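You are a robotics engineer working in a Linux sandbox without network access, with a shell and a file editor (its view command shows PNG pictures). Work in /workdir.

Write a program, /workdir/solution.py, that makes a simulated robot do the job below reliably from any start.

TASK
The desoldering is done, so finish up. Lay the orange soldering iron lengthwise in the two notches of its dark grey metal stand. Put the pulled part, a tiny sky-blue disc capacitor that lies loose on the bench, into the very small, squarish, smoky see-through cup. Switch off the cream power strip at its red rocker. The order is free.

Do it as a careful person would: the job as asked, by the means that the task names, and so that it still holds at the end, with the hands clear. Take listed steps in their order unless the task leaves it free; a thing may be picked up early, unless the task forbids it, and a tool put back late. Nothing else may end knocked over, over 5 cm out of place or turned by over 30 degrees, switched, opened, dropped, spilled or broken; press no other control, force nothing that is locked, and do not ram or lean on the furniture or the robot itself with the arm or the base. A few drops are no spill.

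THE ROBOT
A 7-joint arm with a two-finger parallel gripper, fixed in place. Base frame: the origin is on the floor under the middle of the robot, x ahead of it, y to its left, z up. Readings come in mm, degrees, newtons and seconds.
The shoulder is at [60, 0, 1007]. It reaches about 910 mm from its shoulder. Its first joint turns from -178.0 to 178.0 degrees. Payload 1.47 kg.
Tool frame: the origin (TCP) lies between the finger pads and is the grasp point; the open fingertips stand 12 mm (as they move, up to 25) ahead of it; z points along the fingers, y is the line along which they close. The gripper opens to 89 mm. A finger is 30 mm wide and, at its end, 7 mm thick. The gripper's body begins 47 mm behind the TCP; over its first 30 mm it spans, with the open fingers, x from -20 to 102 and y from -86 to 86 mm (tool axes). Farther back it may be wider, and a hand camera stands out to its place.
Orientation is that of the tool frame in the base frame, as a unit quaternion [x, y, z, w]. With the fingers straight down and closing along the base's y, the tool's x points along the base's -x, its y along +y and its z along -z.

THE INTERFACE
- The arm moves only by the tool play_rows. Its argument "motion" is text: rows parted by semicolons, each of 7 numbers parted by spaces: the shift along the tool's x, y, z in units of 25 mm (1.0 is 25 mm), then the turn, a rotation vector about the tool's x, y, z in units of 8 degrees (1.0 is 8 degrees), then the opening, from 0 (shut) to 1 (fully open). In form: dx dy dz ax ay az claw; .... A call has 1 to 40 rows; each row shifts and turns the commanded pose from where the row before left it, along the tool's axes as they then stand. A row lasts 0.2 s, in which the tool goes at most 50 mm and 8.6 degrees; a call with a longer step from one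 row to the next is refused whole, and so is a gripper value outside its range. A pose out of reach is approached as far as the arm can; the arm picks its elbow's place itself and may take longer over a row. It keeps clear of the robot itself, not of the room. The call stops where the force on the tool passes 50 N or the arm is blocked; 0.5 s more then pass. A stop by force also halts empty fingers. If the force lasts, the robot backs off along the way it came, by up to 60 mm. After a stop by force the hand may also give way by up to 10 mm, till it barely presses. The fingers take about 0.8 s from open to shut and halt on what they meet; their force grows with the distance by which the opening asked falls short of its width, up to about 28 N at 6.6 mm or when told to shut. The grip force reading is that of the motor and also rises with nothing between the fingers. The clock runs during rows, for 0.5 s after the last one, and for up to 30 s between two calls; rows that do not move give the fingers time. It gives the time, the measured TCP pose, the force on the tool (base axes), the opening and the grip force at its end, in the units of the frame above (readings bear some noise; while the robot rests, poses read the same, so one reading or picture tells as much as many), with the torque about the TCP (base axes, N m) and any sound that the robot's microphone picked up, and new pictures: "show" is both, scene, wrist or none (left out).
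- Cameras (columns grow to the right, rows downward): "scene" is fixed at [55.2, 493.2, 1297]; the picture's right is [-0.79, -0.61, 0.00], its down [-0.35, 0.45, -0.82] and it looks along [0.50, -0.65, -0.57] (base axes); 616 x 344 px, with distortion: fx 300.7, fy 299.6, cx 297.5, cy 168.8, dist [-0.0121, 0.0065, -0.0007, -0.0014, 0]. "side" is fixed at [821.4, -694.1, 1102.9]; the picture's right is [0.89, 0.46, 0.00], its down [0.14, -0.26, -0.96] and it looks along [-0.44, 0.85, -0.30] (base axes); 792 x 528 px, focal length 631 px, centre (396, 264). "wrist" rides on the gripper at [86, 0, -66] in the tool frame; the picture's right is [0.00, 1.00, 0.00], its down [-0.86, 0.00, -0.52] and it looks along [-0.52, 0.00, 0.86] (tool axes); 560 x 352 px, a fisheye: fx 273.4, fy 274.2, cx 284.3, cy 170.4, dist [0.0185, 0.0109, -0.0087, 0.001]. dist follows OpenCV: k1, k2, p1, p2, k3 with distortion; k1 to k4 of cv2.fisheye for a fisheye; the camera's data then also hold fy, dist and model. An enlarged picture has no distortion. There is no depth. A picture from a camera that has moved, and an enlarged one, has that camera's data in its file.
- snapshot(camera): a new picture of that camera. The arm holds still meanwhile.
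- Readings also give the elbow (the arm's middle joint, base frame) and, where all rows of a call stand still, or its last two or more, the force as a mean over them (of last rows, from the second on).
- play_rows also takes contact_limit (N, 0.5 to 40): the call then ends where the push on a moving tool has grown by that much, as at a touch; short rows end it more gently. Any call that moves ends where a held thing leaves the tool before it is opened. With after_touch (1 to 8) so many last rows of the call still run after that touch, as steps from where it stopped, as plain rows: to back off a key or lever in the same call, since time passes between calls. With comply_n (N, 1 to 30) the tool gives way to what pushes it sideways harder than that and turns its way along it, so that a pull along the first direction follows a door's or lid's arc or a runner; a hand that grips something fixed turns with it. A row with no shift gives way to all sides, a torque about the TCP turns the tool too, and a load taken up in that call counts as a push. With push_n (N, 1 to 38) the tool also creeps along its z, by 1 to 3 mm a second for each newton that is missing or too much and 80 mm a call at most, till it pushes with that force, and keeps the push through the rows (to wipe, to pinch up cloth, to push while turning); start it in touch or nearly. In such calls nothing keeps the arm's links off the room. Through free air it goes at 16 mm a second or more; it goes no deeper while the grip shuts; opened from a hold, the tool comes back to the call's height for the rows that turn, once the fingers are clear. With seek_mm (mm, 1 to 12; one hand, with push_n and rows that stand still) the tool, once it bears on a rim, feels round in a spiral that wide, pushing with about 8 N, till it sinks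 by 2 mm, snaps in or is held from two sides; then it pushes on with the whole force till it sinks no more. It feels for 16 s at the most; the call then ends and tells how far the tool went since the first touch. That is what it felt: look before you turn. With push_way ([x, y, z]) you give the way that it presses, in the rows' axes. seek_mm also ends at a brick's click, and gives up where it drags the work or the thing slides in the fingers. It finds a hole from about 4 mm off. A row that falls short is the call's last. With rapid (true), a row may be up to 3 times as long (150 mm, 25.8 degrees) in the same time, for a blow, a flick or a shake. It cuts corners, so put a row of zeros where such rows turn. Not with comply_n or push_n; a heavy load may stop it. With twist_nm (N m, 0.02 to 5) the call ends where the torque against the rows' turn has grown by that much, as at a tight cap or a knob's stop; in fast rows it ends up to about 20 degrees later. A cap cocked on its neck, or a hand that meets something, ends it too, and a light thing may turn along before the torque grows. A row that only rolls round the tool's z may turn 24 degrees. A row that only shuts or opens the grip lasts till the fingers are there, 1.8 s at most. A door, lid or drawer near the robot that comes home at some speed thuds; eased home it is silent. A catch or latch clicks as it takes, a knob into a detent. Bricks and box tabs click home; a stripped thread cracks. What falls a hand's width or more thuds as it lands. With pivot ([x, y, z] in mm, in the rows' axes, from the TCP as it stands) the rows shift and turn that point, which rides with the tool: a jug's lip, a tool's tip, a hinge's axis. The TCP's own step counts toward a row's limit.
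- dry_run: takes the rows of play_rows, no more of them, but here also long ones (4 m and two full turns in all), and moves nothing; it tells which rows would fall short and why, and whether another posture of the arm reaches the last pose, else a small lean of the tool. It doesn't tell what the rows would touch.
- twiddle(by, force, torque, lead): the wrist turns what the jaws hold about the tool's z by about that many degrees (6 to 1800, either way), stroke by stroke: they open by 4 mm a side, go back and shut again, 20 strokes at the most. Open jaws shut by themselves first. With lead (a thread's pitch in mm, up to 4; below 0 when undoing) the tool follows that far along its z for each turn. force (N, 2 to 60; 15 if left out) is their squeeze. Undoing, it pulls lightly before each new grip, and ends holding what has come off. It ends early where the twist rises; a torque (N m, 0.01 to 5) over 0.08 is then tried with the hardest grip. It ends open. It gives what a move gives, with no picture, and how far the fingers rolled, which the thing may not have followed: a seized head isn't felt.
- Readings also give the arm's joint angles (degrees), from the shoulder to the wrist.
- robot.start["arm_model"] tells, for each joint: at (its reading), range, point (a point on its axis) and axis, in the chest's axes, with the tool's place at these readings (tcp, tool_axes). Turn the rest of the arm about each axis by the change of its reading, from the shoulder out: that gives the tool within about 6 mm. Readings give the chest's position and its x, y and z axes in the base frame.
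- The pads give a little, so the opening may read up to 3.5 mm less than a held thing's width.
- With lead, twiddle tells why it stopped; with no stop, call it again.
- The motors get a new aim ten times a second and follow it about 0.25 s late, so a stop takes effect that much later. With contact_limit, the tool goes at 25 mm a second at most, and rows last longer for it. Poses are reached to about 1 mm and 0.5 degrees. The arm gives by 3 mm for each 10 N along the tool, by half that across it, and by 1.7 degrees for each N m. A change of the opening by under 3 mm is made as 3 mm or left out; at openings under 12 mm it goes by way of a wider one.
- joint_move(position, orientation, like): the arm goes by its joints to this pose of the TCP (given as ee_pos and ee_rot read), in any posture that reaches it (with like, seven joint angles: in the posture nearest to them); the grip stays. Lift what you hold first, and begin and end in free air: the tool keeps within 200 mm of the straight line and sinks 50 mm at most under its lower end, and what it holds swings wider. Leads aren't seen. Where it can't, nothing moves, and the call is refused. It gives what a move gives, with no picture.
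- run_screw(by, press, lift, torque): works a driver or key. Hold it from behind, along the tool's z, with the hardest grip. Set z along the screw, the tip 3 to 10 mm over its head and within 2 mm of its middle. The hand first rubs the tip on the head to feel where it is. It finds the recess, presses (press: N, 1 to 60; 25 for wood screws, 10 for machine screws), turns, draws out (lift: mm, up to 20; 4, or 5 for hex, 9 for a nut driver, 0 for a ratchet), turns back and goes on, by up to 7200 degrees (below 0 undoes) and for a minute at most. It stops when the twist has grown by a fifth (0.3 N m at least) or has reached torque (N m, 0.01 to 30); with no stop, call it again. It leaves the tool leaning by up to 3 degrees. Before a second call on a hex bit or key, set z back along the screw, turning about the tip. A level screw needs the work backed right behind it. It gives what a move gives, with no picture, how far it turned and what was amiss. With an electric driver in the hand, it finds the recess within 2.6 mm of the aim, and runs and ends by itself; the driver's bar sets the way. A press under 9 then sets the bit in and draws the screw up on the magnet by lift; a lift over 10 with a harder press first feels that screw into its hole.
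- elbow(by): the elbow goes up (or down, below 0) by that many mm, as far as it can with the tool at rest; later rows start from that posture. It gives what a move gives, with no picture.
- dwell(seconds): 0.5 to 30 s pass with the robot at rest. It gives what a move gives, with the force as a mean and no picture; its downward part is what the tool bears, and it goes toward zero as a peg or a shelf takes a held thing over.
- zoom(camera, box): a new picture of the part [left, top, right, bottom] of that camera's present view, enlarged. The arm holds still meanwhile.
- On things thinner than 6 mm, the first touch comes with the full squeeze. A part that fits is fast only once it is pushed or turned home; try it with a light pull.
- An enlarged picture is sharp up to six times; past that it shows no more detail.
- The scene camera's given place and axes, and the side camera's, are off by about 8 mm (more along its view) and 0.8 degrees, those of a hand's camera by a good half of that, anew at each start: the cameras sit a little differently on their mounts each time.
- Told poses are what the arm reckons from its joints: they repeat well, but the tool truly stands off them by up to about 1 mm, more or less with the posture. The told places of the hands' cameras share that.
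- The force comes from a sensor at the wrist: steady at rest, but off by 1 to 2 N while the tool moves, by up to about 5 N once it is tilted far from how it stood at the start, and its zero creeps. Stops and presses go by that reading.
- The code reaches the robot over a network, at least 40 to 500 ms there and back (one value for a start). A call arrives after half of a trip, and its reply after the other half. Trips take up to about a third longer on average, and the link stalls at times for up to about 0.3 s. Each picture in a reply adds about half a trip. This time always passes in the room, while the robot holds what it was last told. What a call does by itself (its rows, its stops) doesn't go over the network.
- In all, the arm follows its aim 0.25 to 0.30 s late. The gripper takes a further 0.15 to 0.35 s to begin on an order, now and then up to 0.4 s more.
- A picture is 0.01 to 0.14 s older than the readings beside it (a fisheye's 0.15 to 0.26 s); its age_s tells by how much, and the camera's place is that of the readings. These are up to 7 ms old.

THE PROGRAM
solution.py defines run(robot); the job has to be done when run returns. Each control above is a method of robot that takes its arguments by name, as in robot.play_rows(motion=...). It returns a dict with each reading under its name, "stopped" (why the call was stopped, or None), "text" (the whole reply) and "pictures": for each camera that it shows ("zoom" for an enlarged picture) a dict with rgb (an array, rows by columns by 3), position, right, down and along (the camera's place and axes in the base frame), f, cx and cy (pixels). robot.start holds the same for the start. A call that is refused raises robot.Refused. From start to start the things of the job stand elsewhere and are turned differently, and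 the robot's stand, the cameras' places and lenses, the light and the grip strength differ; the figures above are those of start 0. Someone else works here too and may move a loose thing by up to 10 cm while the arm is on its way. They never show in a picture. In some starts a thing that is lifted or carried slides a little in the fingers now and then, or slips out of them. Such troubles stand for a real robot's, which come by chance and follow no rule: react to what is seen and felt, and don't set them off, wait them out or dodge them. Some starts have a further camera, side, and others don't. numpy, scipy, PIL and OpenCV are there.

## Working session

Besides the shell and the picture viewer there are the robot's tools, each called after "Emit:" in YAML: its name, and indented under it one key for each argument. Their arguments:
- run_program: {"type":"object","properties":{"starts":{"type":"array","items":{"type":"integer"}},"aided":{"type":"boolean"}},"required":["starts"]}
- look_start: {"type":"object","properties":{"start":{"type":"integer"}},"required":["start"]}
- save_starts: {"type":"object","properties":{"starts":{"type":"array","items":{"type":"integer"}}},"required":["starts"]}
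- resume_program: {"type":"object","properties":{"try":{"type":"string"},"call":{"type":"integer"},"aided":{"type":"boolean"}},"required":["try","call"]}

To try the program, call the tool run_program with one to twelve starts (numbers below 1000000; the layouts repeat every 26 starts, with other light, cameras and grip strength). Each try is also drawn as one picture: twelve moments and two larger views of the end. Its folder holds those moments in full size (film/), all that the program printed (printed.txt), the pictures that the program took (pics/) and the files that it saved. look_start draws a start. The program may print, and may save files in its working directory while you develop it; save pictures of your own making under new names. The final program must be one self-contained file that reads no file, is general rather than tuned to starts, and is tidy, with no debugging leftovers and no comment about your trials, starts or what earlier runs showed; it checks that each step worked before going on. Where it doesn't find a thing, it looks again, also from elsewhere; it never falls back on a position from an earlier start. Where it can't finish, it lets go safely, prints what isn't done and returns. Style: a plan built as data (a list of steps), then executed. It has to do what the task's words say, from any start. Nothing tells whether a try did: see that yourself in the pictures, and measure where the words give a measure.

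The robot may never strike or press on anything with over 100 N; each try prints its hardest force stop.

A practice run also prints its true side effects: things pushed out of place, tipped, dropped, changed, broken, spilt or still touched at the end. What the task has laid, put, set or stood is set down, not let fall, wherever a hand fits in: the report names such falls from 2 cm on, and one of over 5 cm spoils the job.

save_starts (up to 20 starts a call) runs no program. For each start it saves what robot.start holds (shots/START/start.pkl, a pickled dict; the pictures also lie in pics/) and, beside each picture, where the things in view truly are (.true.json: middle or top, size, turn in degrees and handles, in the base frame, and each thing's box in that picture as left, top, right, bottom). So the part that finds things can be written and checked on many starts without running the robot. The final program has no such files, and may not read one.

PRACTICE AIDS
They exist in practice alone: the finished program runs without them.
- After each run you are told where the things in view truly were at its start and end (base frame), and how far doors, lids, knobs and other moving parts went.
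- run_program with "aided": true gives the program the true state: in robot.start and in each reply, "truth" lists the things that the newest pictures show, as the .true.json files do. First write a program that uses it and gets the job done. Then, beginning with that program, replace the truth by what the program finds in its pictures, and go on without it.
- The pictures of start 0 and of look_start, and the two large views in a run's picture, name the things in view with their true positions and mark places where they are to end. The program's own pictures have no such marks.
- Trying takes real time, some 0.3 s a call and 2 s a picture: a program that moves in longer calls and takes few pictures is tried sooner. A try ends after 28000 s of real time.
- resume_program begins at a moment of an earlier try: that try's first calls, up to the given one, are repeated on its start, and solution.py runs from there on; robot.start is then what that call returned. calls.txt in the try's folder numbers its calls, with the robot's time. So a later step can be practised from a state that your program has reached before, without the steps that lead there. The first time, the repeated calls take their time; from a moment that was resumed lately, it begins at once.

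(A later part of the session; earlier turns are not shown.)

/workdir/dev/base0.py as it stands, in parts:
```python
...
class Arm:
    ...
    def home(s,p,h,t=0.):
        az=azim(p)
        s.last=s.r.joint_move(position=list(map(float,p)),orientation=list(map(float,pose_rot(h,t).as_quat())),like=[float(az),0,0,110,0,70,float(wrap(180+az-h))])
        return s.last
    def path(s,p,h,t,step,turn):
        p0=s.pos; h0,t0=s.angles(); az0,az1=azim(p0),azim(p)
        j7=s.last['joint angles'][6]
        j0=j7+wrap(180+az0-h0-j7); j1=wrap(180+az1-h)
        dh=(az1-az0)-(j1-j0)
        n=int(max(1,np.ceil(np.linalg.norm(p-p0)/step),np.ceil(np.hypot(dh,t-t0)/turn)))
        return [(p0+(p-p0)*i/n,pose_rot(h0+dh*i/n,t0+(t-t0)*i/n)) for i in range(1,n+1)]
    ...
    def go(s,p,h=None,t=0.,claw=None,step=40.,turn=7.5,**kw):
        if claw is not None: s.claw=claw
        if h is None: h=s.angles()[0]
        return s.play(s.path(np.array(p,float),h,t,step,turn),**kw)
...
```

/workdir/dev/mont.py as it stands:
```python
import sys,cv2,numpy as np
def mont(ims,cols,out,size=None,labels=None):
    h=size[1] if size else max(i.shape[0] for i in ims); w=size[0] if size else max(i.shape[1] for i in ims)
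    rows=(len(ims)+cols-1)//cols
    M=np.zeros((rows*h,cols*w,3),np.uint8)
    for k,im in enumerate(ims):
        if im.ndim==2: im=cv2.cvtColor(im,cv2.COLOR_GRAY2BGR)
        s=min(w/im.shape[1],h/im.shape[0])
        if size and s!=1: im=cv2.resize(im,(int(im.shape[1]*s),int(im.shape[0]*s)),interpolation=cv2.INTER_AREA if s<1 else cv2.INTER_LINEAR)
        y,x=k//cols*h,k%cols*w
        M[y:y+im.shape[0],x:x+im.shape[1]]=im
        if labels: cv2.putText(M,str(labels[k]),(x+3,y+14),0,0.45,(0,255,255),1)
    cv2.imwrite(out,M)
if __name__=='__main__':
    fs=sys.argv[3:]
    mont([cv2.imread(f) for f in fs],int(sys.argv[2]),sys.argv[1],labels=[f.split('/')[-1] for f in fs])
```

Emit:
run_program:
  starts: [0]
  aided: true

```text
start 0: the program ran to its end; ended at 98 s after 57 calls; force stops 0; side effects: none; picture: runs/004_start0/film.png
truly, at the start (base frame, mm): orange soldering iron middle [625.0, 304.0, 736.0], turned -96.0 degrees; iron rest top [398.0, 84.0, 752.0], turned 6.0 degrees; sky blue disc capacitor middle [647.0, -67.0, 722.0], turned -96.0 degrees; small clear cup middle [485.0, -269.0, 730.0], turned -52.0 degrees; red strip switch middle [772.0, 90.0, 751.0], turned to 12.0 degrees (shut -12.0, open 12.0); steel parts dish middle [432.0, -501.0, 741.0], turned -96.0 degrees; blackened glass fuse middle [441.0, -512.0, 737.0], turned -66.0 degrees
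truly, at the end (base frame, mm): orange soldering iron middle [625.0, 304.0, 736.0], turned -96.0 degrees; iron rest top [398.0, 84.0, 752.0], turned 6.0 degrees; sky blue disc capacitor middle [647.0, -67.0, 722.0], turned -96.0 degrees; small clear cup middle [485.0, -269.0, 730.0], turned -52.0 degrees; red strip switch middle [772.0, 90.0, 751.0], turned to 12.0 degrees (shut -12.0, open 12.0); blue solder sucker middle [623.0, -353.0, 730.0], turned -96.0 degrees; solder sucker release button middle [617.0, -411.0, 743.0], slid to -0.0 (shut 0.0, open 3.0); small flux brush middle [620.0, -199.0, 724.0], turned -94.0 degrees; block battery middle [702.0, -318.0, 744.0], turned -86.0 degrees; flux tin lid middle [674.0, -204.0, 739.0], turned -96.0 degrees; tin of flux paste middle [674.0, -204.0, 730.0], turned -96.0 degrees; solder sucker plunger middle [612.0, -462.0, 730.0], slid to -0.0 (shut 0.0, open 36.0); multimeter dial middle [782.0, -416.0, 757.0], turned to 0.0 degrees (shut 0.0, open 180.0); reel of solder wire middle [793.0, -275.0, 737.0], turned -96.0 degrees; steel parts dish middle [432.0, -501.0, 741.0], turned -96.0 degrees; blackened glass fuse middle [441.0, -512.0, 737.0], turned -66.0 degrees
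truly, parts that move: red strip switch turns from -12 (shut) to 12 (open) degrees: 12 at the start, 12 to 12 on the way, 12 at the end; solder sucker plunger slides from 0 (shut) to 36 (open) mm: -0 at the start, -0 to -0 on the way, -0 at the end; multimeter dial turns from 0 (shut) to 180 (open) degrees: 0 at the start, 0 to 0 on the way, 0 at the end; solder sucker release button slides from 0 (shut) to 3 (open) mm: -0 at the start, -0 to -0 on the way, -0 at the end
 0.709, -0.001, -0.001]
force: [0.2, 0.3, -0.1]
torque: [-0.04, 0.03, 0.01]
grip_width: 88.8
grasp_force: 0.0
joint angles: [-1.2, -17.4, 0.9, 121.0, 0.2, 76.3, 89.9]
elbow: [22.9, 2.0, 1302.1]
chest position: [0.1, -0.1, 1007.1]
chest axes: [[1.0, 0.0, 0.0], [0.0, 1.0, 0.0], [0.0, 0.0, 1.0]]
stand [394.2 119.7 911.8] [393.3, 120.3, 911.8] [5.9, -8.5, 28.7, 136.2, -24.0, 67.7, 129.7] None [-263.49   29.8 ]
stand [403.1  35.5 908.3] [403.3, 36.4, 908.6] [2.5, -20.0, 3.6, 147.1, 1.4, 52.9, 89.2] None [-2.6416e+02  1.6000e-01]
stand [411.3 -42.2 884.1] [411.3, -42.1, 884.7] [-0.8, -7.9, -18.5, 140.3, 23.4, 60.3, 50.9] None [-264.    -25.09]
stand [435.9  53.3 908.3] [436.0, 53.8, 908.1] [10.3, -12.9, -2.1, 140.8, -0.5, 52.0, 47.3] None [-2.1879e+02 -4.0000e-02]
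stand [446.5  89.1 908.3] [446.6, 88.1, 907.9] [16.2, -9.4, -3.2, 137.3, -0.7, 52.3, 7.3] None [-174.04   -0.23]
stand [496.8  94.4 882.2] [497.4, 94.3, 881.6] [14.9, 16.8, -3.9, 108.2, 2.8, 75.0, 3.8] None [-174.03  -19.95]
stand [428.7 121.9 908.3] [428.3, 122.5, 909.0] [18.8, -11.4, -0.4, 139.3, 0.0, 51.9, -32.3] None [-129.33    0.26]
stand [392.9 132.5 908.3] [393.3, 132.7, 908.3] [27.9, -17.2, -6.0, 144.7, -2.4, 52.5, -72.5] None [-83.84  -0.09]
stand [384.7 210.2 884.1] [384.3, 209.7, 883.5] [33.4, 1.9, 10.2, 129.2, -21.9, 66.3, -40.5] None [-83.82 -25.05]
iron [621.3 269.2 935.8] [620.8, 268.1, 934.9] [10.5, 23.0, 8.4, 98.5, 32.0, 50.6, -85.0] None [-96.01  30.19]
iron [590.2 307.7 935.8] [590.7, 307.3, 934.9] [63.3, 18.2, -31.5, 111.5, -19.1, 31.4, 55.6] None [-186.17   29.83]
iron [694.2 296.7 926.5] [694.4, 296.7, 926.7] [29.2, 61.2, -14.5, 30.5, 12.4, 89.3, 28.0] None [-1.8607e+02 -1.0000e-01]
iron [754.8 290.4 891.2] [695.1, 297.1, 925.6] [27.5, 66.6, -14.1, 20.5, 13.1, 93.9, 28.7] None [-186.07   -0.45]
iron [617.7 234.8 926.5] [617.4, 233.1, 927.1] [42.7, 30.2, -26.1, 85.8, 14.1, 67.2, 110.2] None [84.   -0.32]
cup [ 514.3 -246.1  829.8] [514.5, -246.0, 829.5] [17.1, 38.9, -43.0, 100.1, -0.3, 65.2, 119.8] None [37.9  29.86]
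cup [ 471.1 -279.9  835. ] [470.4, -279.8, 834.9] [3.0, 19.6, -39.0, 120.3, 17.2, 45.6, 95.4] None [38.07  0.11]
cup [ 482.8 -286.6  835. ] [483.5, -286.8, 835.1] [-5.1, 20.5, -30.6, 117.0, 14.3, 46.2, 52.8] None [ 8.303e+01 -8.000e-02]
cup [ 517.3 -310.4  822.6] [517.5, -310.7, 822.7] [-23.6, 42.0, -18.0, 81.0, 16.7, 79.0, 6.6] None [-232.08  -19.98]
cup [ 498.9 -258.1  835. ] [498.7, -257.7, 835.0] [-24.9, 17.2, -5.7, 118.4, 1.9, 44.2, -69.8] None [-141.82   -0.26]
```

```bash
cd /workdir; ls runs/004_start0 | head; cat > dev/lib.py <<'EOF'
import sys,pickle,cv2,numpy as np,glob,os
sys.path.insert(0,'/workdir/dev')
from mont import mont
def load(run):
    L=pickle.load(open(f'{run}/log.pkl','rb'))
    for c in L:
        if 'png' in c: c['rgb']=cv2.imdecode(c.pop('png'),1)
    return L
def bgr(c): return np.ascontiguousarray(c['rgb'][...,::-1])
EOF
cd dev; python3 -c "
from lib import *
L=load('../runs/004_start0')
for tag in ['stand','iron','cup']:
    mont([bgr(c) for c in L if c['tag']==tag],3,f'{tag}.png',labels=[i for i,c in enumerate(L) if c['tag']==tag])
mont([bgr(c) for c in L if c['tag'].startswith('fingers')],3,'fingers.png',size=(500,500),labels=[i for i,c in enumerate(L) if c['tag'].startswith('fingers')])
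"
```

```text
calls.txt
film
film.png
log.pkl
pics
printed.txt
solution.py
```

View /workdir/dev/stand.png

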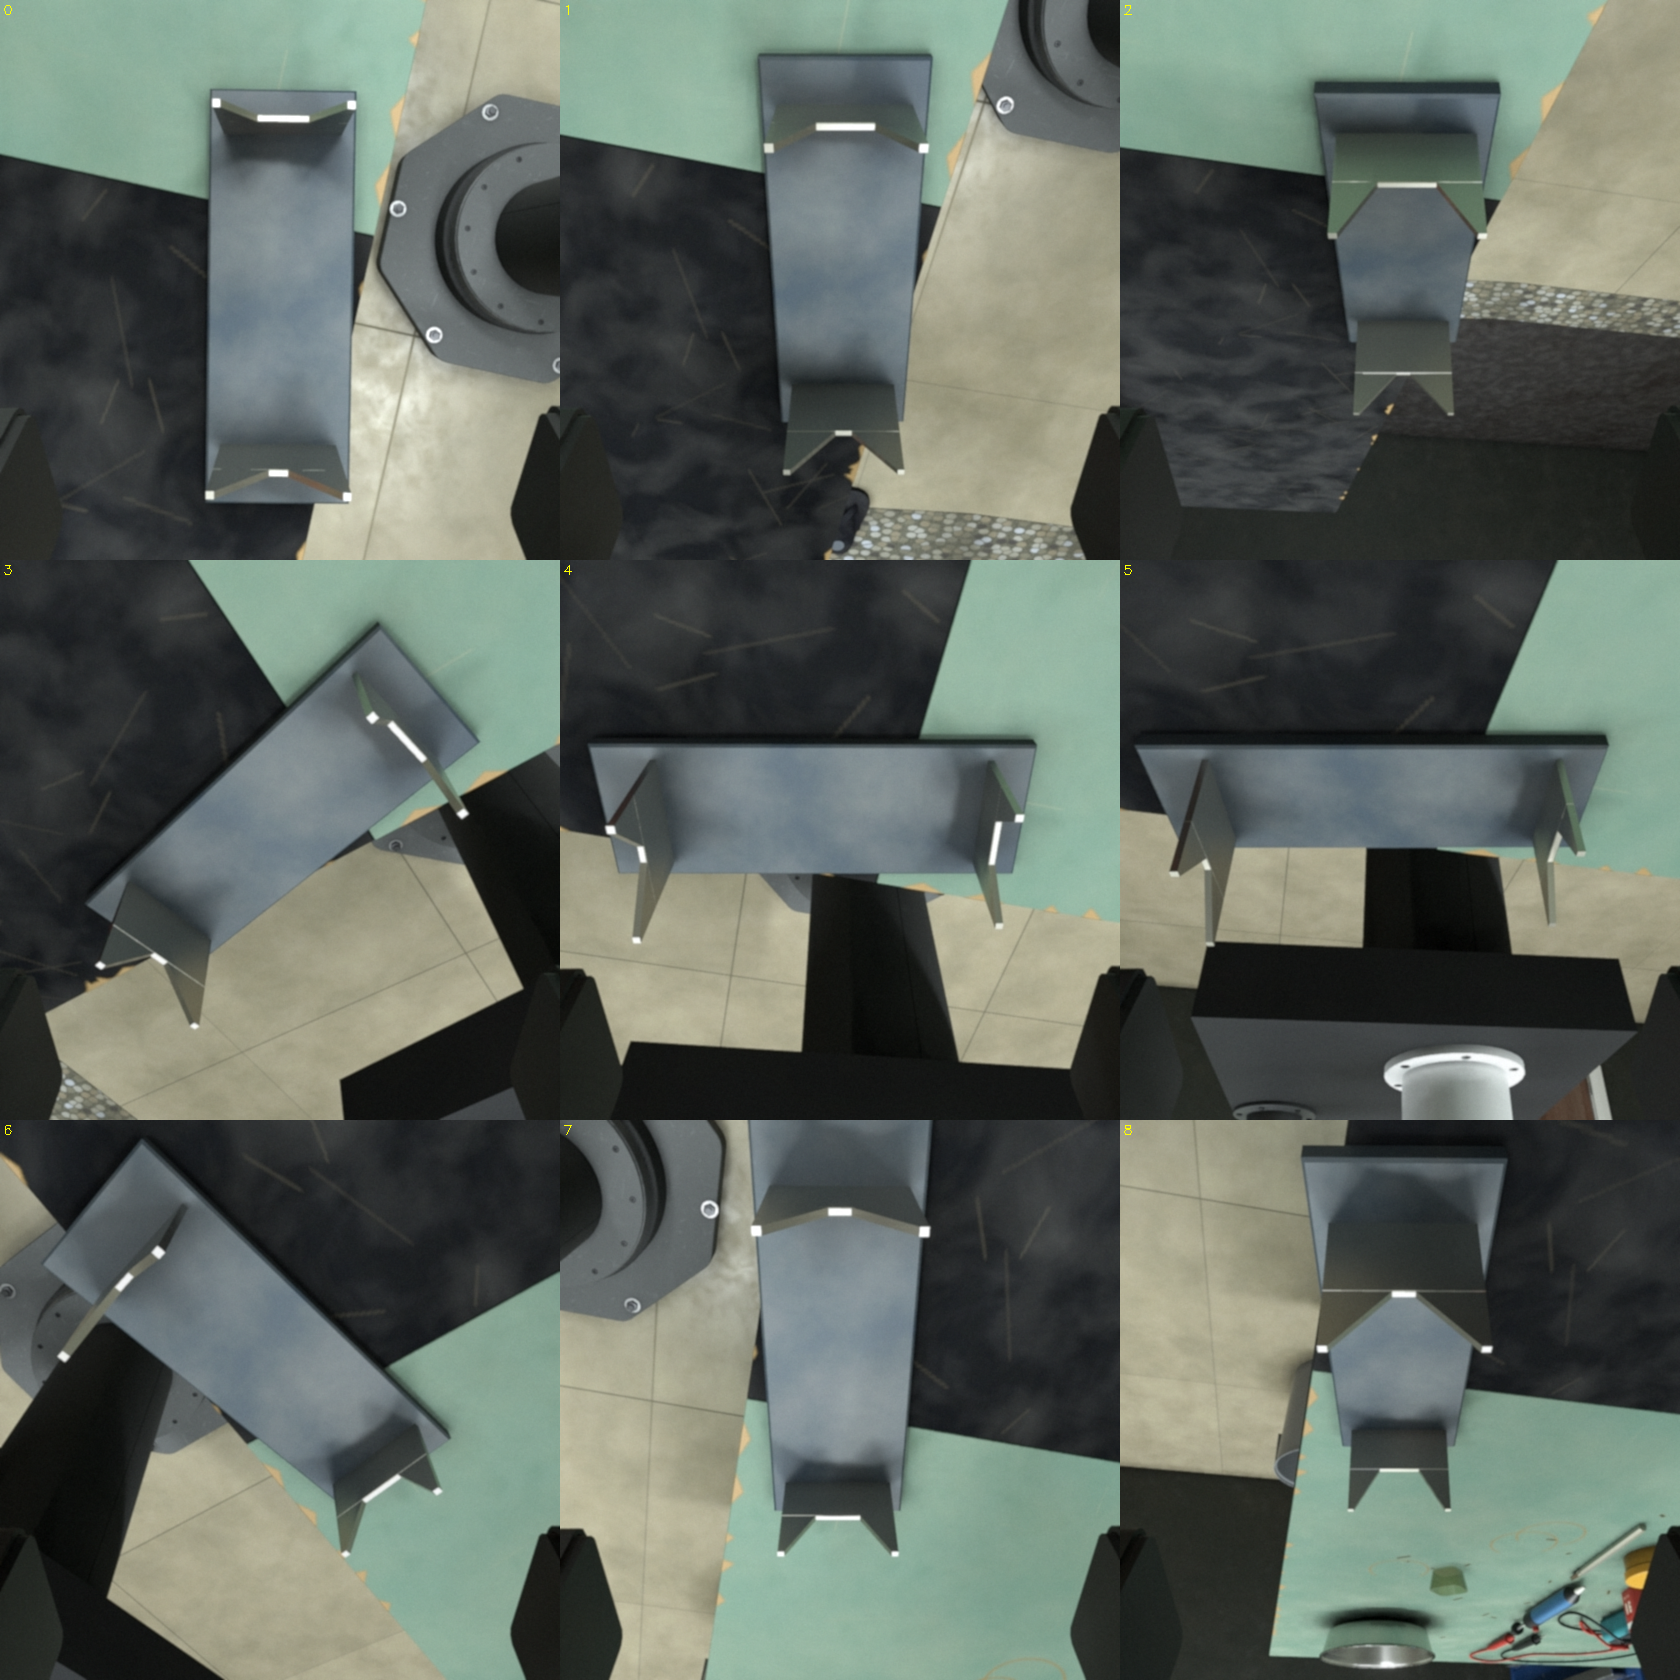

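View /workdir/dev/iron.png

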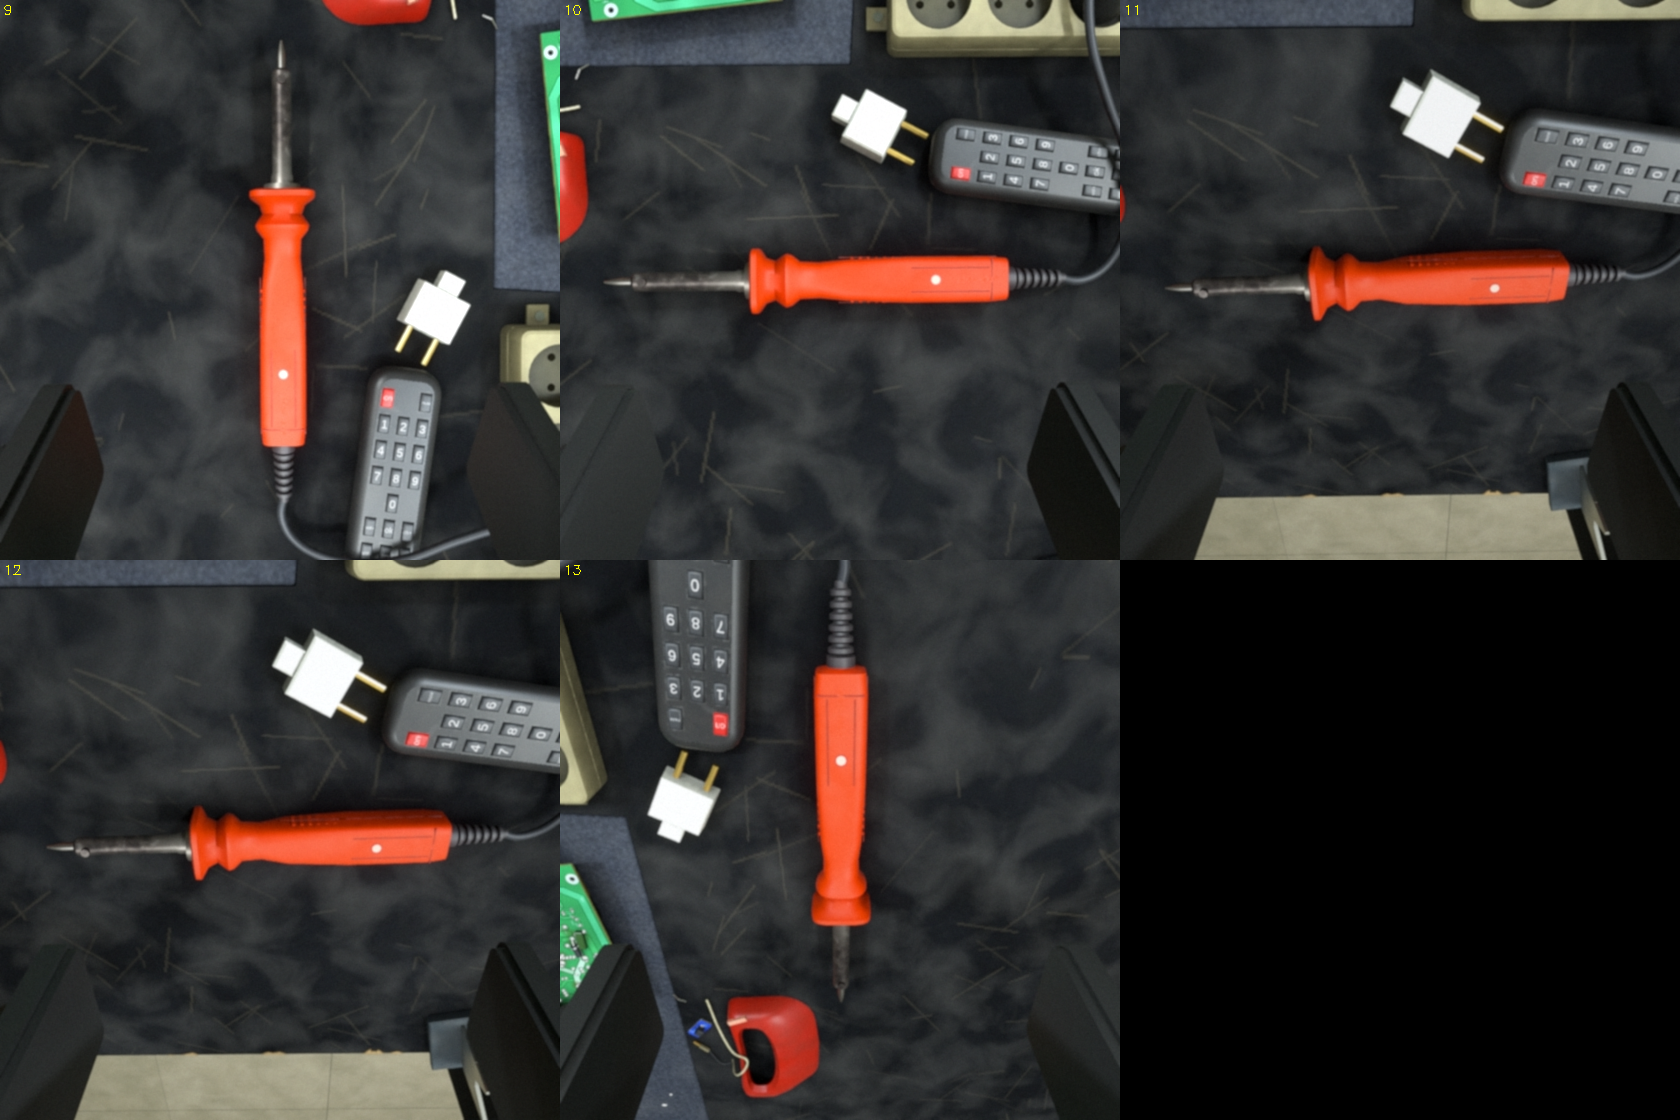

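View /workdir/dev/fingers.png

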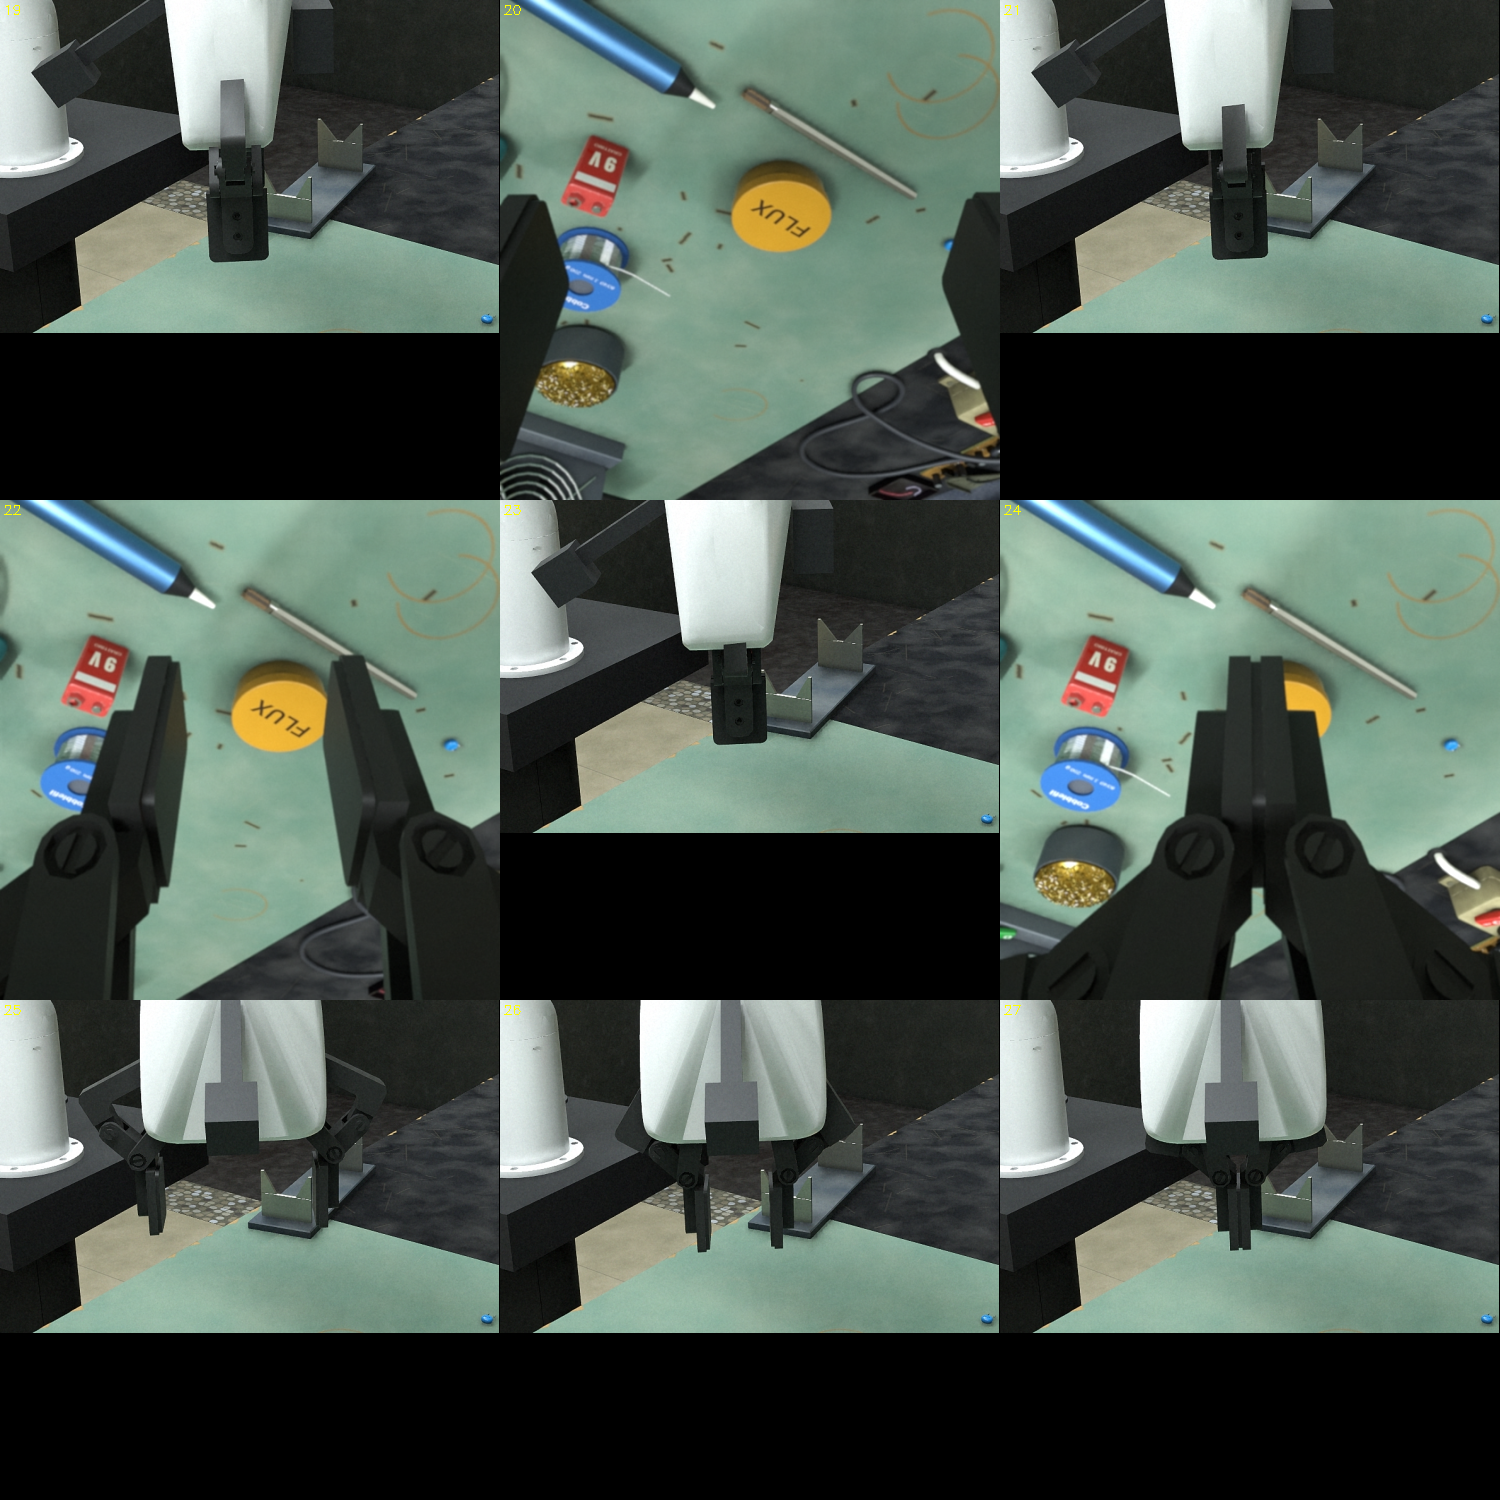

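```bash
cd /workdir/dev; cat > ba.py <<'EOF'
from lib import *
from base0 import *
from scipy.optimize import least_squares
def axes(c): return np.array([c['right'],c['down'],c['along']]).T
def corrected(c,x):
    A=axes(c); B=A@Rot.from_rotvec(np.radians(x[3:6])).as_matrix()
    d=dict(c); d['position']=c['position']+A@x[:3]; d['right'],d['down'],d['along']=B.T; return d
def rays(c,uv):
    uv=np.atleast_2d(uv)
    d=np.c_[(uv[:,0]-c['cx'])/c['f'],(uv[:,1]-c['cy'])/c['f'],np.ones(len(uv))]@axes(c).T
    return d/np.linalg.norm(d,axis=1)[:,None]
def gap(a,b,ua,ub):
    da,db=rays(a,ua),rays(b,ub); n=np.cross(da,db); n/=np.linalg.norm(n,axis=1)[:,None]
    return n@(b['position']-a['position'])
def tri(cs,uvs):
    A=np.zeros((3,3));b=np.zeros(3)
    for c,uv in zip(cs,uvs):
        d=rays(c,uv)[0]; M=np.eye(3)-np.outer(d,d); A+=M;b+=M@c['position']
    P=np.linalg.solve(A,b)
    return P,[np.linalg.norm(np.cross(P-c['position'],rays(c,uv)[0])).round(2) for c,uv in zip(cs,uvs)]
def calib(L):
    s=cv2.SIFT_create(contrastThreshold=0.02)
    F=[s.detectAndCompute(cv2.cvtColor(c['rgb'],cv2.COLOR_RGB2GRAY),None) for c in L]
    prs=[]
    for i in range(len(L)):
        for j in range(i):
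            if np.linalg.norm(L[i]['position']-L[j]['position'])<30: continue
            m=[a for a,b in cv2.BFMatcher().knnMatch(F[i][1],F[j][1],k=2) if a.distance<.7*b.distance]
            if len(m)<8: continue
            ua=np.array([F[i][0][k.queryIdx].pt for k in m])+.25;ub=np.array([F[j][0][k.trainIdx].pt for k in m])+.25
            ok=(abs(gap(L[i],L[j],ua,ub))<12)&(np.linalg.norm(ua-ub,axis=1)>3)
            if ok.sum()>=8: prs.append((i,j,ua[ok],ub[ok]))
    def res(x):
        C=[corrected(c,x) for c in L]
        return np.r_[np.concatenate([gap(C[i],C[j],a,b) for i,j,a,b in prs]),x[:3]/4,x[3:]/.4]
    x=np.zeros(6)
    for fs in (3,1,.4): x=least_squares(res,x,loss='cauchy',f_scale=fs).x
    print('pairs',len(prs),'n',len(res(x)),'med',np.median(abs(res(np.zeros(6)))),np.median(abs(res(x))),x.round(2))
    return x
if __name__=='__main__':
    L=load('../runs/004_start0')
    x=calib(L[:19]); calib(L[:9]); calib(L[9:14])
    C=[corrected(c,x) for c in L]
    for c in L[:2]+L[20:21]:
        R=Rot.from_quat(c['quat']); print(R.inv().apply(c['position']-c['tcp']),R.inv().apply(c['along']),c['f'],c['cx'],c['cy'])
    S=np.array([398,84,720.]);Rs=Rot.from_euler('z',96,degrees=True)
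    def loc(P): return Rs.inv().apply(P-S).round(1)
    def off(k,u,v): return (u-560*(k%3)+.5,v-560*(k//3)+.5)
    pts={'wide horn A':{0:(216,103),1:(769,148),2:(1332,236),3:(372,717),4:(1019,818),6:(437,1491),7:(895,1554)},
     'wide horn B':{0:(351,105),1:(923,148),2:(1482,236),3:(462,813),4:(999,926),6:(346,1554),7:(781,1554)},
     'narrow horn A':{0:(210,495),1:(786,472),3:(100,965),4:(610,830),6:(158,1252),7:(924,1231),8:(1486,1349)},
     'narrow horn B':{0:(347,497),1:(901,472),3:(194,1025),4:(637,940),6:(63,1356),7:(756,1231),8:(1322,1349)},
     'narrow floor':{0:(278,473),1:(843,433),3:(159,959),4:(642,854),6:(124,1282),7:(840,1212),8:(1404,1294)},
     'wide floor':{0:(283,118),1:(845,127),2:(1407,185),3:(406,741),4:(996,843),6:(381,1489),7:(838,1518)},
     'corner wA':{0:(211,90),1:(758,56),2:(1314,93),3:(378,627),4:(1036,745),6:(450,1438)},
     'corner wB':{0:(356,92),1:(932,57),2:(1500,94),3:(479,741),4:(1013,873)},
     'corner nA':{0:(206,501),3:(87,904),4:(589,744),6:(143,1142),8:(1507,1159)},
     'corner nB':{6:(43,1264),8:(1301,1158),4:(618,873)},
     }
    for n,d in pts.items():
        P,e=tri([C[k] for k in d],[off(k,*v) for k,v in d.items()]); print(n,loc(P),e)
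    S=np.array([625,304,720.]);Rs=Rot.from_euler('z',84,degrees=True)
    def off(k,u,v): k-=9; return (u-560*(k%3)+.5,v-560*(k//3)+.5)
    pts={'tip':{9:(281,40),10:(604,282),11:(1165,288),13:(841,1002)},'dot':{9:(283,374),10:(935,280),11:(1494,288),13:(841,761)},
      'relief':{9:(284,497),10:(1061,278),11:(1621,274),13:(841,584)},'rear':{9:(283,446),10:(1009,278),11:(1567,283),13:(841,668)}}
    for n,d in pts.items():
        P,e=tri([C[k] for k in d],[off(k,*v) for k,v in d.items()]); print(n,loc(P),e)
    c=C[10]; im=c['rgb'].astype(int); m=(im[...,0]-im[...,1]>80)
    n,lab,st,_=cv2.connectedComponentsWithStats(m.astype(np.uint8)); k=1+np.argmax(st[1:,4])
    v,u=np.nonzero(lab==k); d=rays(c,np.c_[u+.5,v+.5]); P=c['position']+d*((737-c['position'][2])/d[:,2])[:,None]; Q=Rs.inv().apply(P-S)
    for s in np.arange(-115,60,5):
        q=Q[(Q[:,0]>=s)&(Q[:,0]<s+5)]
        if len(q): print(s,q[:,1].min().round(1),q[:,1].max().round(1),np.ptp(q[:,1]).round(1),end=' | ')
    print(Q[:,0].min(),Q[:,0].max(),Q.mean(0))
EOF
python3 ba.py
```

```text
pairs 28 n 778 med 1.4809420585651205 0.5225241945574437 [ -1.13   1.26 171.26  -0.34   0.59  -0.76]
pairs 20 n 406 med 1.355524791973004 0.6489925000335839 [-7.5000e-01  2.4000e-01  1.9523e+02 -1.0000e-02  6.1000e-01 -1.2100e+00]
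pairs 8 n 378 med 1.5414324861254272 0.40034602320142376 [-4.5000e-01  1.9100e+00  1.7879e+02 -1.3000e-01  3.4000e-01 -3.0000e-02]
[ 86.84568156  -0.56196977 -64.58368047] [-0.51949107 -0.00155941  0.85452439] 590.6 280.7 280.9
[ 86.37518255  -0.42562809 -64.95626745] [-0.5179075  -0.00096242  0.85543993] 590.6 280.7 280.9
[ 86.29712137  -0.25178619 -64.78389806] [-5.19089856e-01 -3.08583888e-04  8.54700922e-01] 550.3 280.7 98.7
wide horn A [-22.5  -9.7  41.3] [np.float64(0.95), np.float64(0.38), np.float64(1.6), np.float64(0.28), np.float64(0.98), np.float64(0.87), np.float64(0.46)]
wide horn B [-22.8   8.7  40.9] [np.float64(0.91), np.float64(0.9), np.float64(1.64), np.float64(0.6), np.float64(0.78), np.float64(0.36), np.float64(0.91)]
narrow horn A [28.9 -9.1 44.4] [np.float64(0.67), np.float64(0.3), np.float64(0.33), np.float64(1.39), np.float64(0.8), np.float64(0.72), np.float64(1.9)]
narrow horn B [28.6  9.3 44.1] [np.float64(0.79), np.float64(0.71), np.float64(0.73), np.float64(1.18), np.float64(0.56), np.float64(1.02), np.float64(1.36)]
narrow floor [28.9  0.1 35.6] [np.float64(0.59), np.float64(0.69), np.float64(0.23), np.float64(1.35), np.float64(0.69), np.float64(1.16), np.float64(1.53)]
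wide floor [-22.8  -0.5  32.5] [np.float64(0.86), np.float64(0.96), np.float64(1.38), np.float64(0.53), np.float64(1.03), np.float64(0.79), np.float64(0.84)]
corner wA [-29.7 -12.5  21.9] [np.float64(0.9), np.float64(1.25), np.float64(3.1), np.float64(0.85), np.float64(1.64), np.float64(1.08)]
corner wB [-30.   12.3  20.6] [np.float64(0.75), np.float64(1.85), np.float64(1.85), np.float64(0.61), np.float64(1.8)]
corner nA [ 39.6 -11.3  21.2] [np.float64(0.42), np.float64(0.48), np.float64(1.97), np.float64(1.45), np.float64(3.07)]
corner nB [39.1 15.  19. ] [np.float64(0.61), np.float64(0.99), np.float64(0.92)]
tip [60.3  1.4 20.1] [np.float64(0.43), np.float64(0.21), np.float64(0.47), np.float64(0.49)]
dot [-24.7  -0.3  21.5] [np.float64(0.43), np.float64(0.07), np.float64(0.74), np.float64(0.47)]
relief [-60.3  -1.   14.2] [np.float64(0.56), np.float64(0.06), np.float64(0.65), np.float64(0.17)]
rear [-44.6  -0.7  18.6] [np.float64(0.59), np.float64(0.29), np.float64(0.46), np.float64(0.16)]
-50 1.7 3.6 1.9 | -45 -6.7 5.3 11.9 | -40 -6.7 5.3 12.0 | -35 -6.6 5.6 12.3 | -30 -6.6 5.7 12.2 | -25 -6.5 5.7 12.2 | -20 -6.4 5.8 12.2 | -15 -6.1 5.9 12.0 | -10 -6.0 5.9 12.0 | -5 -6.0 5.9 11.9 | 0 -5.1 5.5 10.6 | 5 -4.7 5.3 10.0 | 10 -6.5 7.5 14.0 | 15 -6.5 7.8 14.2 | 20 -7.8 9.2 16.9 | -45.046850480134495 23.639862307705897 [-10.31049379  -0.11157461  17.        ]
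```

```bash
cd /workdir/dev; python3 - <<'EOF'
s=open('ba.py').read()
s=s.replace('''def tri(''','''def skew(a,b,ua,ub):
    da,db=rays(a,ua),rays(b,ub); t=b['position']-a['position']; t=t/np.linalg.norm(t)
    na,nb=np.cross(t,da),np.cross(t,db)
    return 500*np.sum(na*db,1)/np.sqrt(np.sum(na**2,1)+np.sum(nb**2,1))
def tri(''',1)
s=s.replace("np.r_[np.concatenate([gap(C[i],C[j],a,b) for i,j,a,b in prs]),x[:3]/4,x[3:]/.4]","np.r_[np.concatenate([soft(skew(C[i],C[j],a,b))/np.sqrt(1+len(a)/5) for i,j,a,b in prs]),x[:3]/3,x[3:]/.3]")
s=s.replace("    def res(x):","    soft=lambda r: np.sign(r)*fs*np.sqrt(np.log1p((r/fs)**2))\n    def res(x):")
s=s.replace("for fs in (3,1,.4): x=least_squares(res,x,loss='cauchy',f_scale=fs).x","for fs in (5,2): x=least_squares(res,x).x")
s=s.replace("np.linalg.norm(np.cross(P-c['position'],rays(c,uv)[0])).round(2)","round(float(np.linalg.norm(np.cross(P-c['position'],rays(c,uv)[0]))),1)")
open('ba.py','w').write(s)
EOF
python3 ba.py
```

```text
pairs 28 n 778 med 0.408528945210485 0.15624833221238826 [-1.79  1.38  0.22 -0.23  0.31  0.04]
pairs 20 n 406 med 0.3453676647179595 0.19201040259311344 [-1.65  1.71  0.32 -0.15  0.29  0.04]
pairs 8 n 378 med 0.48018897824154266 0.1444608309177122 [-1.8   1.41 -0.08 -0.22  0.3   0.06]
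[ 86.84568156  -0.56196977 -64.58368047] [-0.51949107 -0.00155941  0.85452439] 590.6 280.7 280.9
[ 86.37518255  -0.42562809 -64.95626745] [-0.5179075  -0.00096242  0.85543993] 590.6 280.7 280.9
[ 86.29712137  -0.25178619 -64.78389806] [-5.19089856e-01 -3.08583888e-04  8.54700922e-01] 550.3 280.7 98.7
wide horn A [-67.2 -25.8  59.6] [0.6, 0.0, 0.2, 0.3, 0.4, 0.3, 0.1]
wide horn B [-67.2  26.6  59.5] [0.6, 0.1, 0.6, 0.1, 0.4, 0.1, 0.2]
narrow horn A [ 83.  -26.2  68.7] [0.4, 0.4, 0.3, 0.5, 0.3, 0.1, 0.2]
narrow horn B [83.  26.1 68.6] [0.8, 0.3, 0.6, 0.5, 0.5, 0.3, 0.1]
narrow floor [82.9 -0.1 44.6] [0.6, 0.3, 0.3, 0.3, 0.4, 0.1, 0.4]
wide floor [-67.4   0.4  35.5] [0.4, 0.2, 0.5, 0.4, 0.6, 0.5, 0.2]
corner wA [-86.9 -33.8   8. ] [0.3, 0.4, 0.3, 0.6, 0.5, 0.1]
corner wB [-87.1  35.    8.2] [0.6, 0.1, 0.4, 0.2, 0.6]
corner nA [110.1 -34.4   8.8] [0.5, 0.8, 0.1, 0.5, 0.9]
corner nB [110.5  34.3   8.8] [0.4, 0.2, 0.3]
tip [142.9   1.2  23.9] [0.1, 0.2, 0.2, 0.2]
dot [-57.   -0.1  28.4] [0.3, 0.6, 0.5, 0.4]
relief [-140.2   -0.6   12.1] [0.7, 0.4, 0.6, 0.2]
rear [-103.5   -0.4   22. ] [0.3, 0.2, 0.3, 0.3]
-105 -13.5 12.7 26.2 | -100 -14.1 13.3 27.4 | -95 -14.1 13.9 28.0 | -90 -14.1 13.9 28.0 | -85 -14.1 13.9 28.0 | -80 -14.2 13.9 28.0 | -75 -14.2 14.5 28.6 | -70 -14.2 14.5 28.7 | -65 -14.2 14.5 28.6 | -60 -14.2 14.5 28.6 | -55 -14.2 14.5 28.6 | -50 -14.2 14.4 28.6 | -45 -14.2 14.4 28.6 | -40 -13.6 14.4 28.0 | -35 -13.6 14.4 28.0 | -30 -13.6 14.4 28.0 | -25 -13.6 14.4 28.0 | -20 -13.6 14.4 28.0 | -15 -13.6 14.4 28.0 | -10 -13.6 14.4 28.0 | -5 -12.4 13.7 26.1 | 0 -11.8 13.1 24.9 | 5 -11.2 12.5 23.6 | 10 -10.6 11.8 22.4 | 15 -10.6 11.8 22.4 | 20 -11.2 12.4 23.6 | 25 -14.3 16.1 30.4 | 30 -15.5 17.4 32.9 | 35 -14.3 16.1 30.4 | 40 -12.5 14.2 26.7 | 45 -18.0 19.8 37.9 | 50 -18.7 21.1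 39.8 | 55 -18.1 19.8 37.9 | -104.74087656074168 56.49245813917872 [-23.29129609   0.34604612  17.        ]
```

```bash
cd /workdir; cat dev/base0.py > solution.py; cat >> solution.py <<'EOF'

def run(robot):
    a=Arm(robot)
    C=robot.start['pictures']['scene']['position']; print(C, robot.start['pictures']['side']['position'])
    p=np.array([450,-50*np.sign(C[1]),1050.])
    h=np.degrees(np.arctan2(*(C-p)[1::-1]))
    a.home(p,h,0)
    r=a.go(p,h,-75,show='both'); print(r['joint angles'],r['ee_pos'])
    r=a.go(p,h+35*np.sign(C[1]),-75,show='wrist'); print(r['joint angles'],r['ee_pos'])
EOF
```

```text
(no output)
```

Emit:
run_program:
  starts: [30]
  aided: true

```text
start 30: the program ran to its end; ended at 9 s after 3 calls; force stops 0; side effects: none; picture: runs/005_start30/film.png
truly, at the start (base frame, mm): orange soldering iron middle [466.0, 592.0, 738.0], turned -172.0 degrees; iron rest top [382.0, 383.0, 752.0], turned -25.0 degrees; small clear cup middle [415.0, -9.0, 730.0], turned 108.0 degrees; red strip switch middle [728.0, 310.0, 751.0], turned to 12.0 degrees (shut -12.0, open 12.0); soldering iron rest middle [387.0, 394.0, 753.0], turned -25.0 degrees
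truly, at the end (base frame, mm): orange soldering iron middle [466.0, 592.0, 738.0], turned -172.0 degrees; iron rest top [382.0, 383.0, 752.0], turned -25.0 degrees; small clear cup middle [415.0, -9.0, 730.0], turned 108.0 degrees; red strip switch middle [728.0, 310.0, 751.0], turned to 12.0 degrees (shut -12.0, open 12.0); small flux brush middle [621.0, 1.0, 724.0], turned -85.0 degrees; flux tin lid middle [674.0, 4.0, 739.0], turned -87.0 degrees; blue solder sucker middle [647.0, -151.0, 730.0], turned -87.0 degrees; tin of flux paste middle [674.0, 4.0, 730.0], turned -87.0 degrees; block battery middle [719.0, -104.0, 744.0], turned -77.0 degrees; steel parts dish middle [480.0, -325.0, 741.0], turned -87.0 degrees; blackened glass fuse middle [490.0, -335.0, 737.0], turned -57.0 degrees; solder sucker plunger middle [652.0, -260.0, 730.0], slid to -0.0 (shut 0.0, open 36.0)
truly, parts that move: red strip switch turns from -12 (shut) to 12 (open) degrees: 12 at the start, 12 to 12 on the way, 12 at the end; solder sucker plunger slides from 0 (shut) to 36 (open) mm: -0 at the start, -0 to -0 on the way, -0 at the end
[ 397.8  497.1 1293.2] [ 462.6  183.5 1825.2]
[-17.7, 15.2, -22.6, 106.6, 54.0, 119.5, 41.0] [450.4, -50.5, 1050.4]
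[-17.4, 35.6, -13.0, 74.2, 38.4, 141.4, 29.7] [450.0, -49.7, 1050.1]
```

```bash
cd /workdir; python3 dev/mont.py dev/m.png 2 $(ls runs/005_start30/pics/*.png | grep -v side | tail -4)
```

```text
(no output)
```

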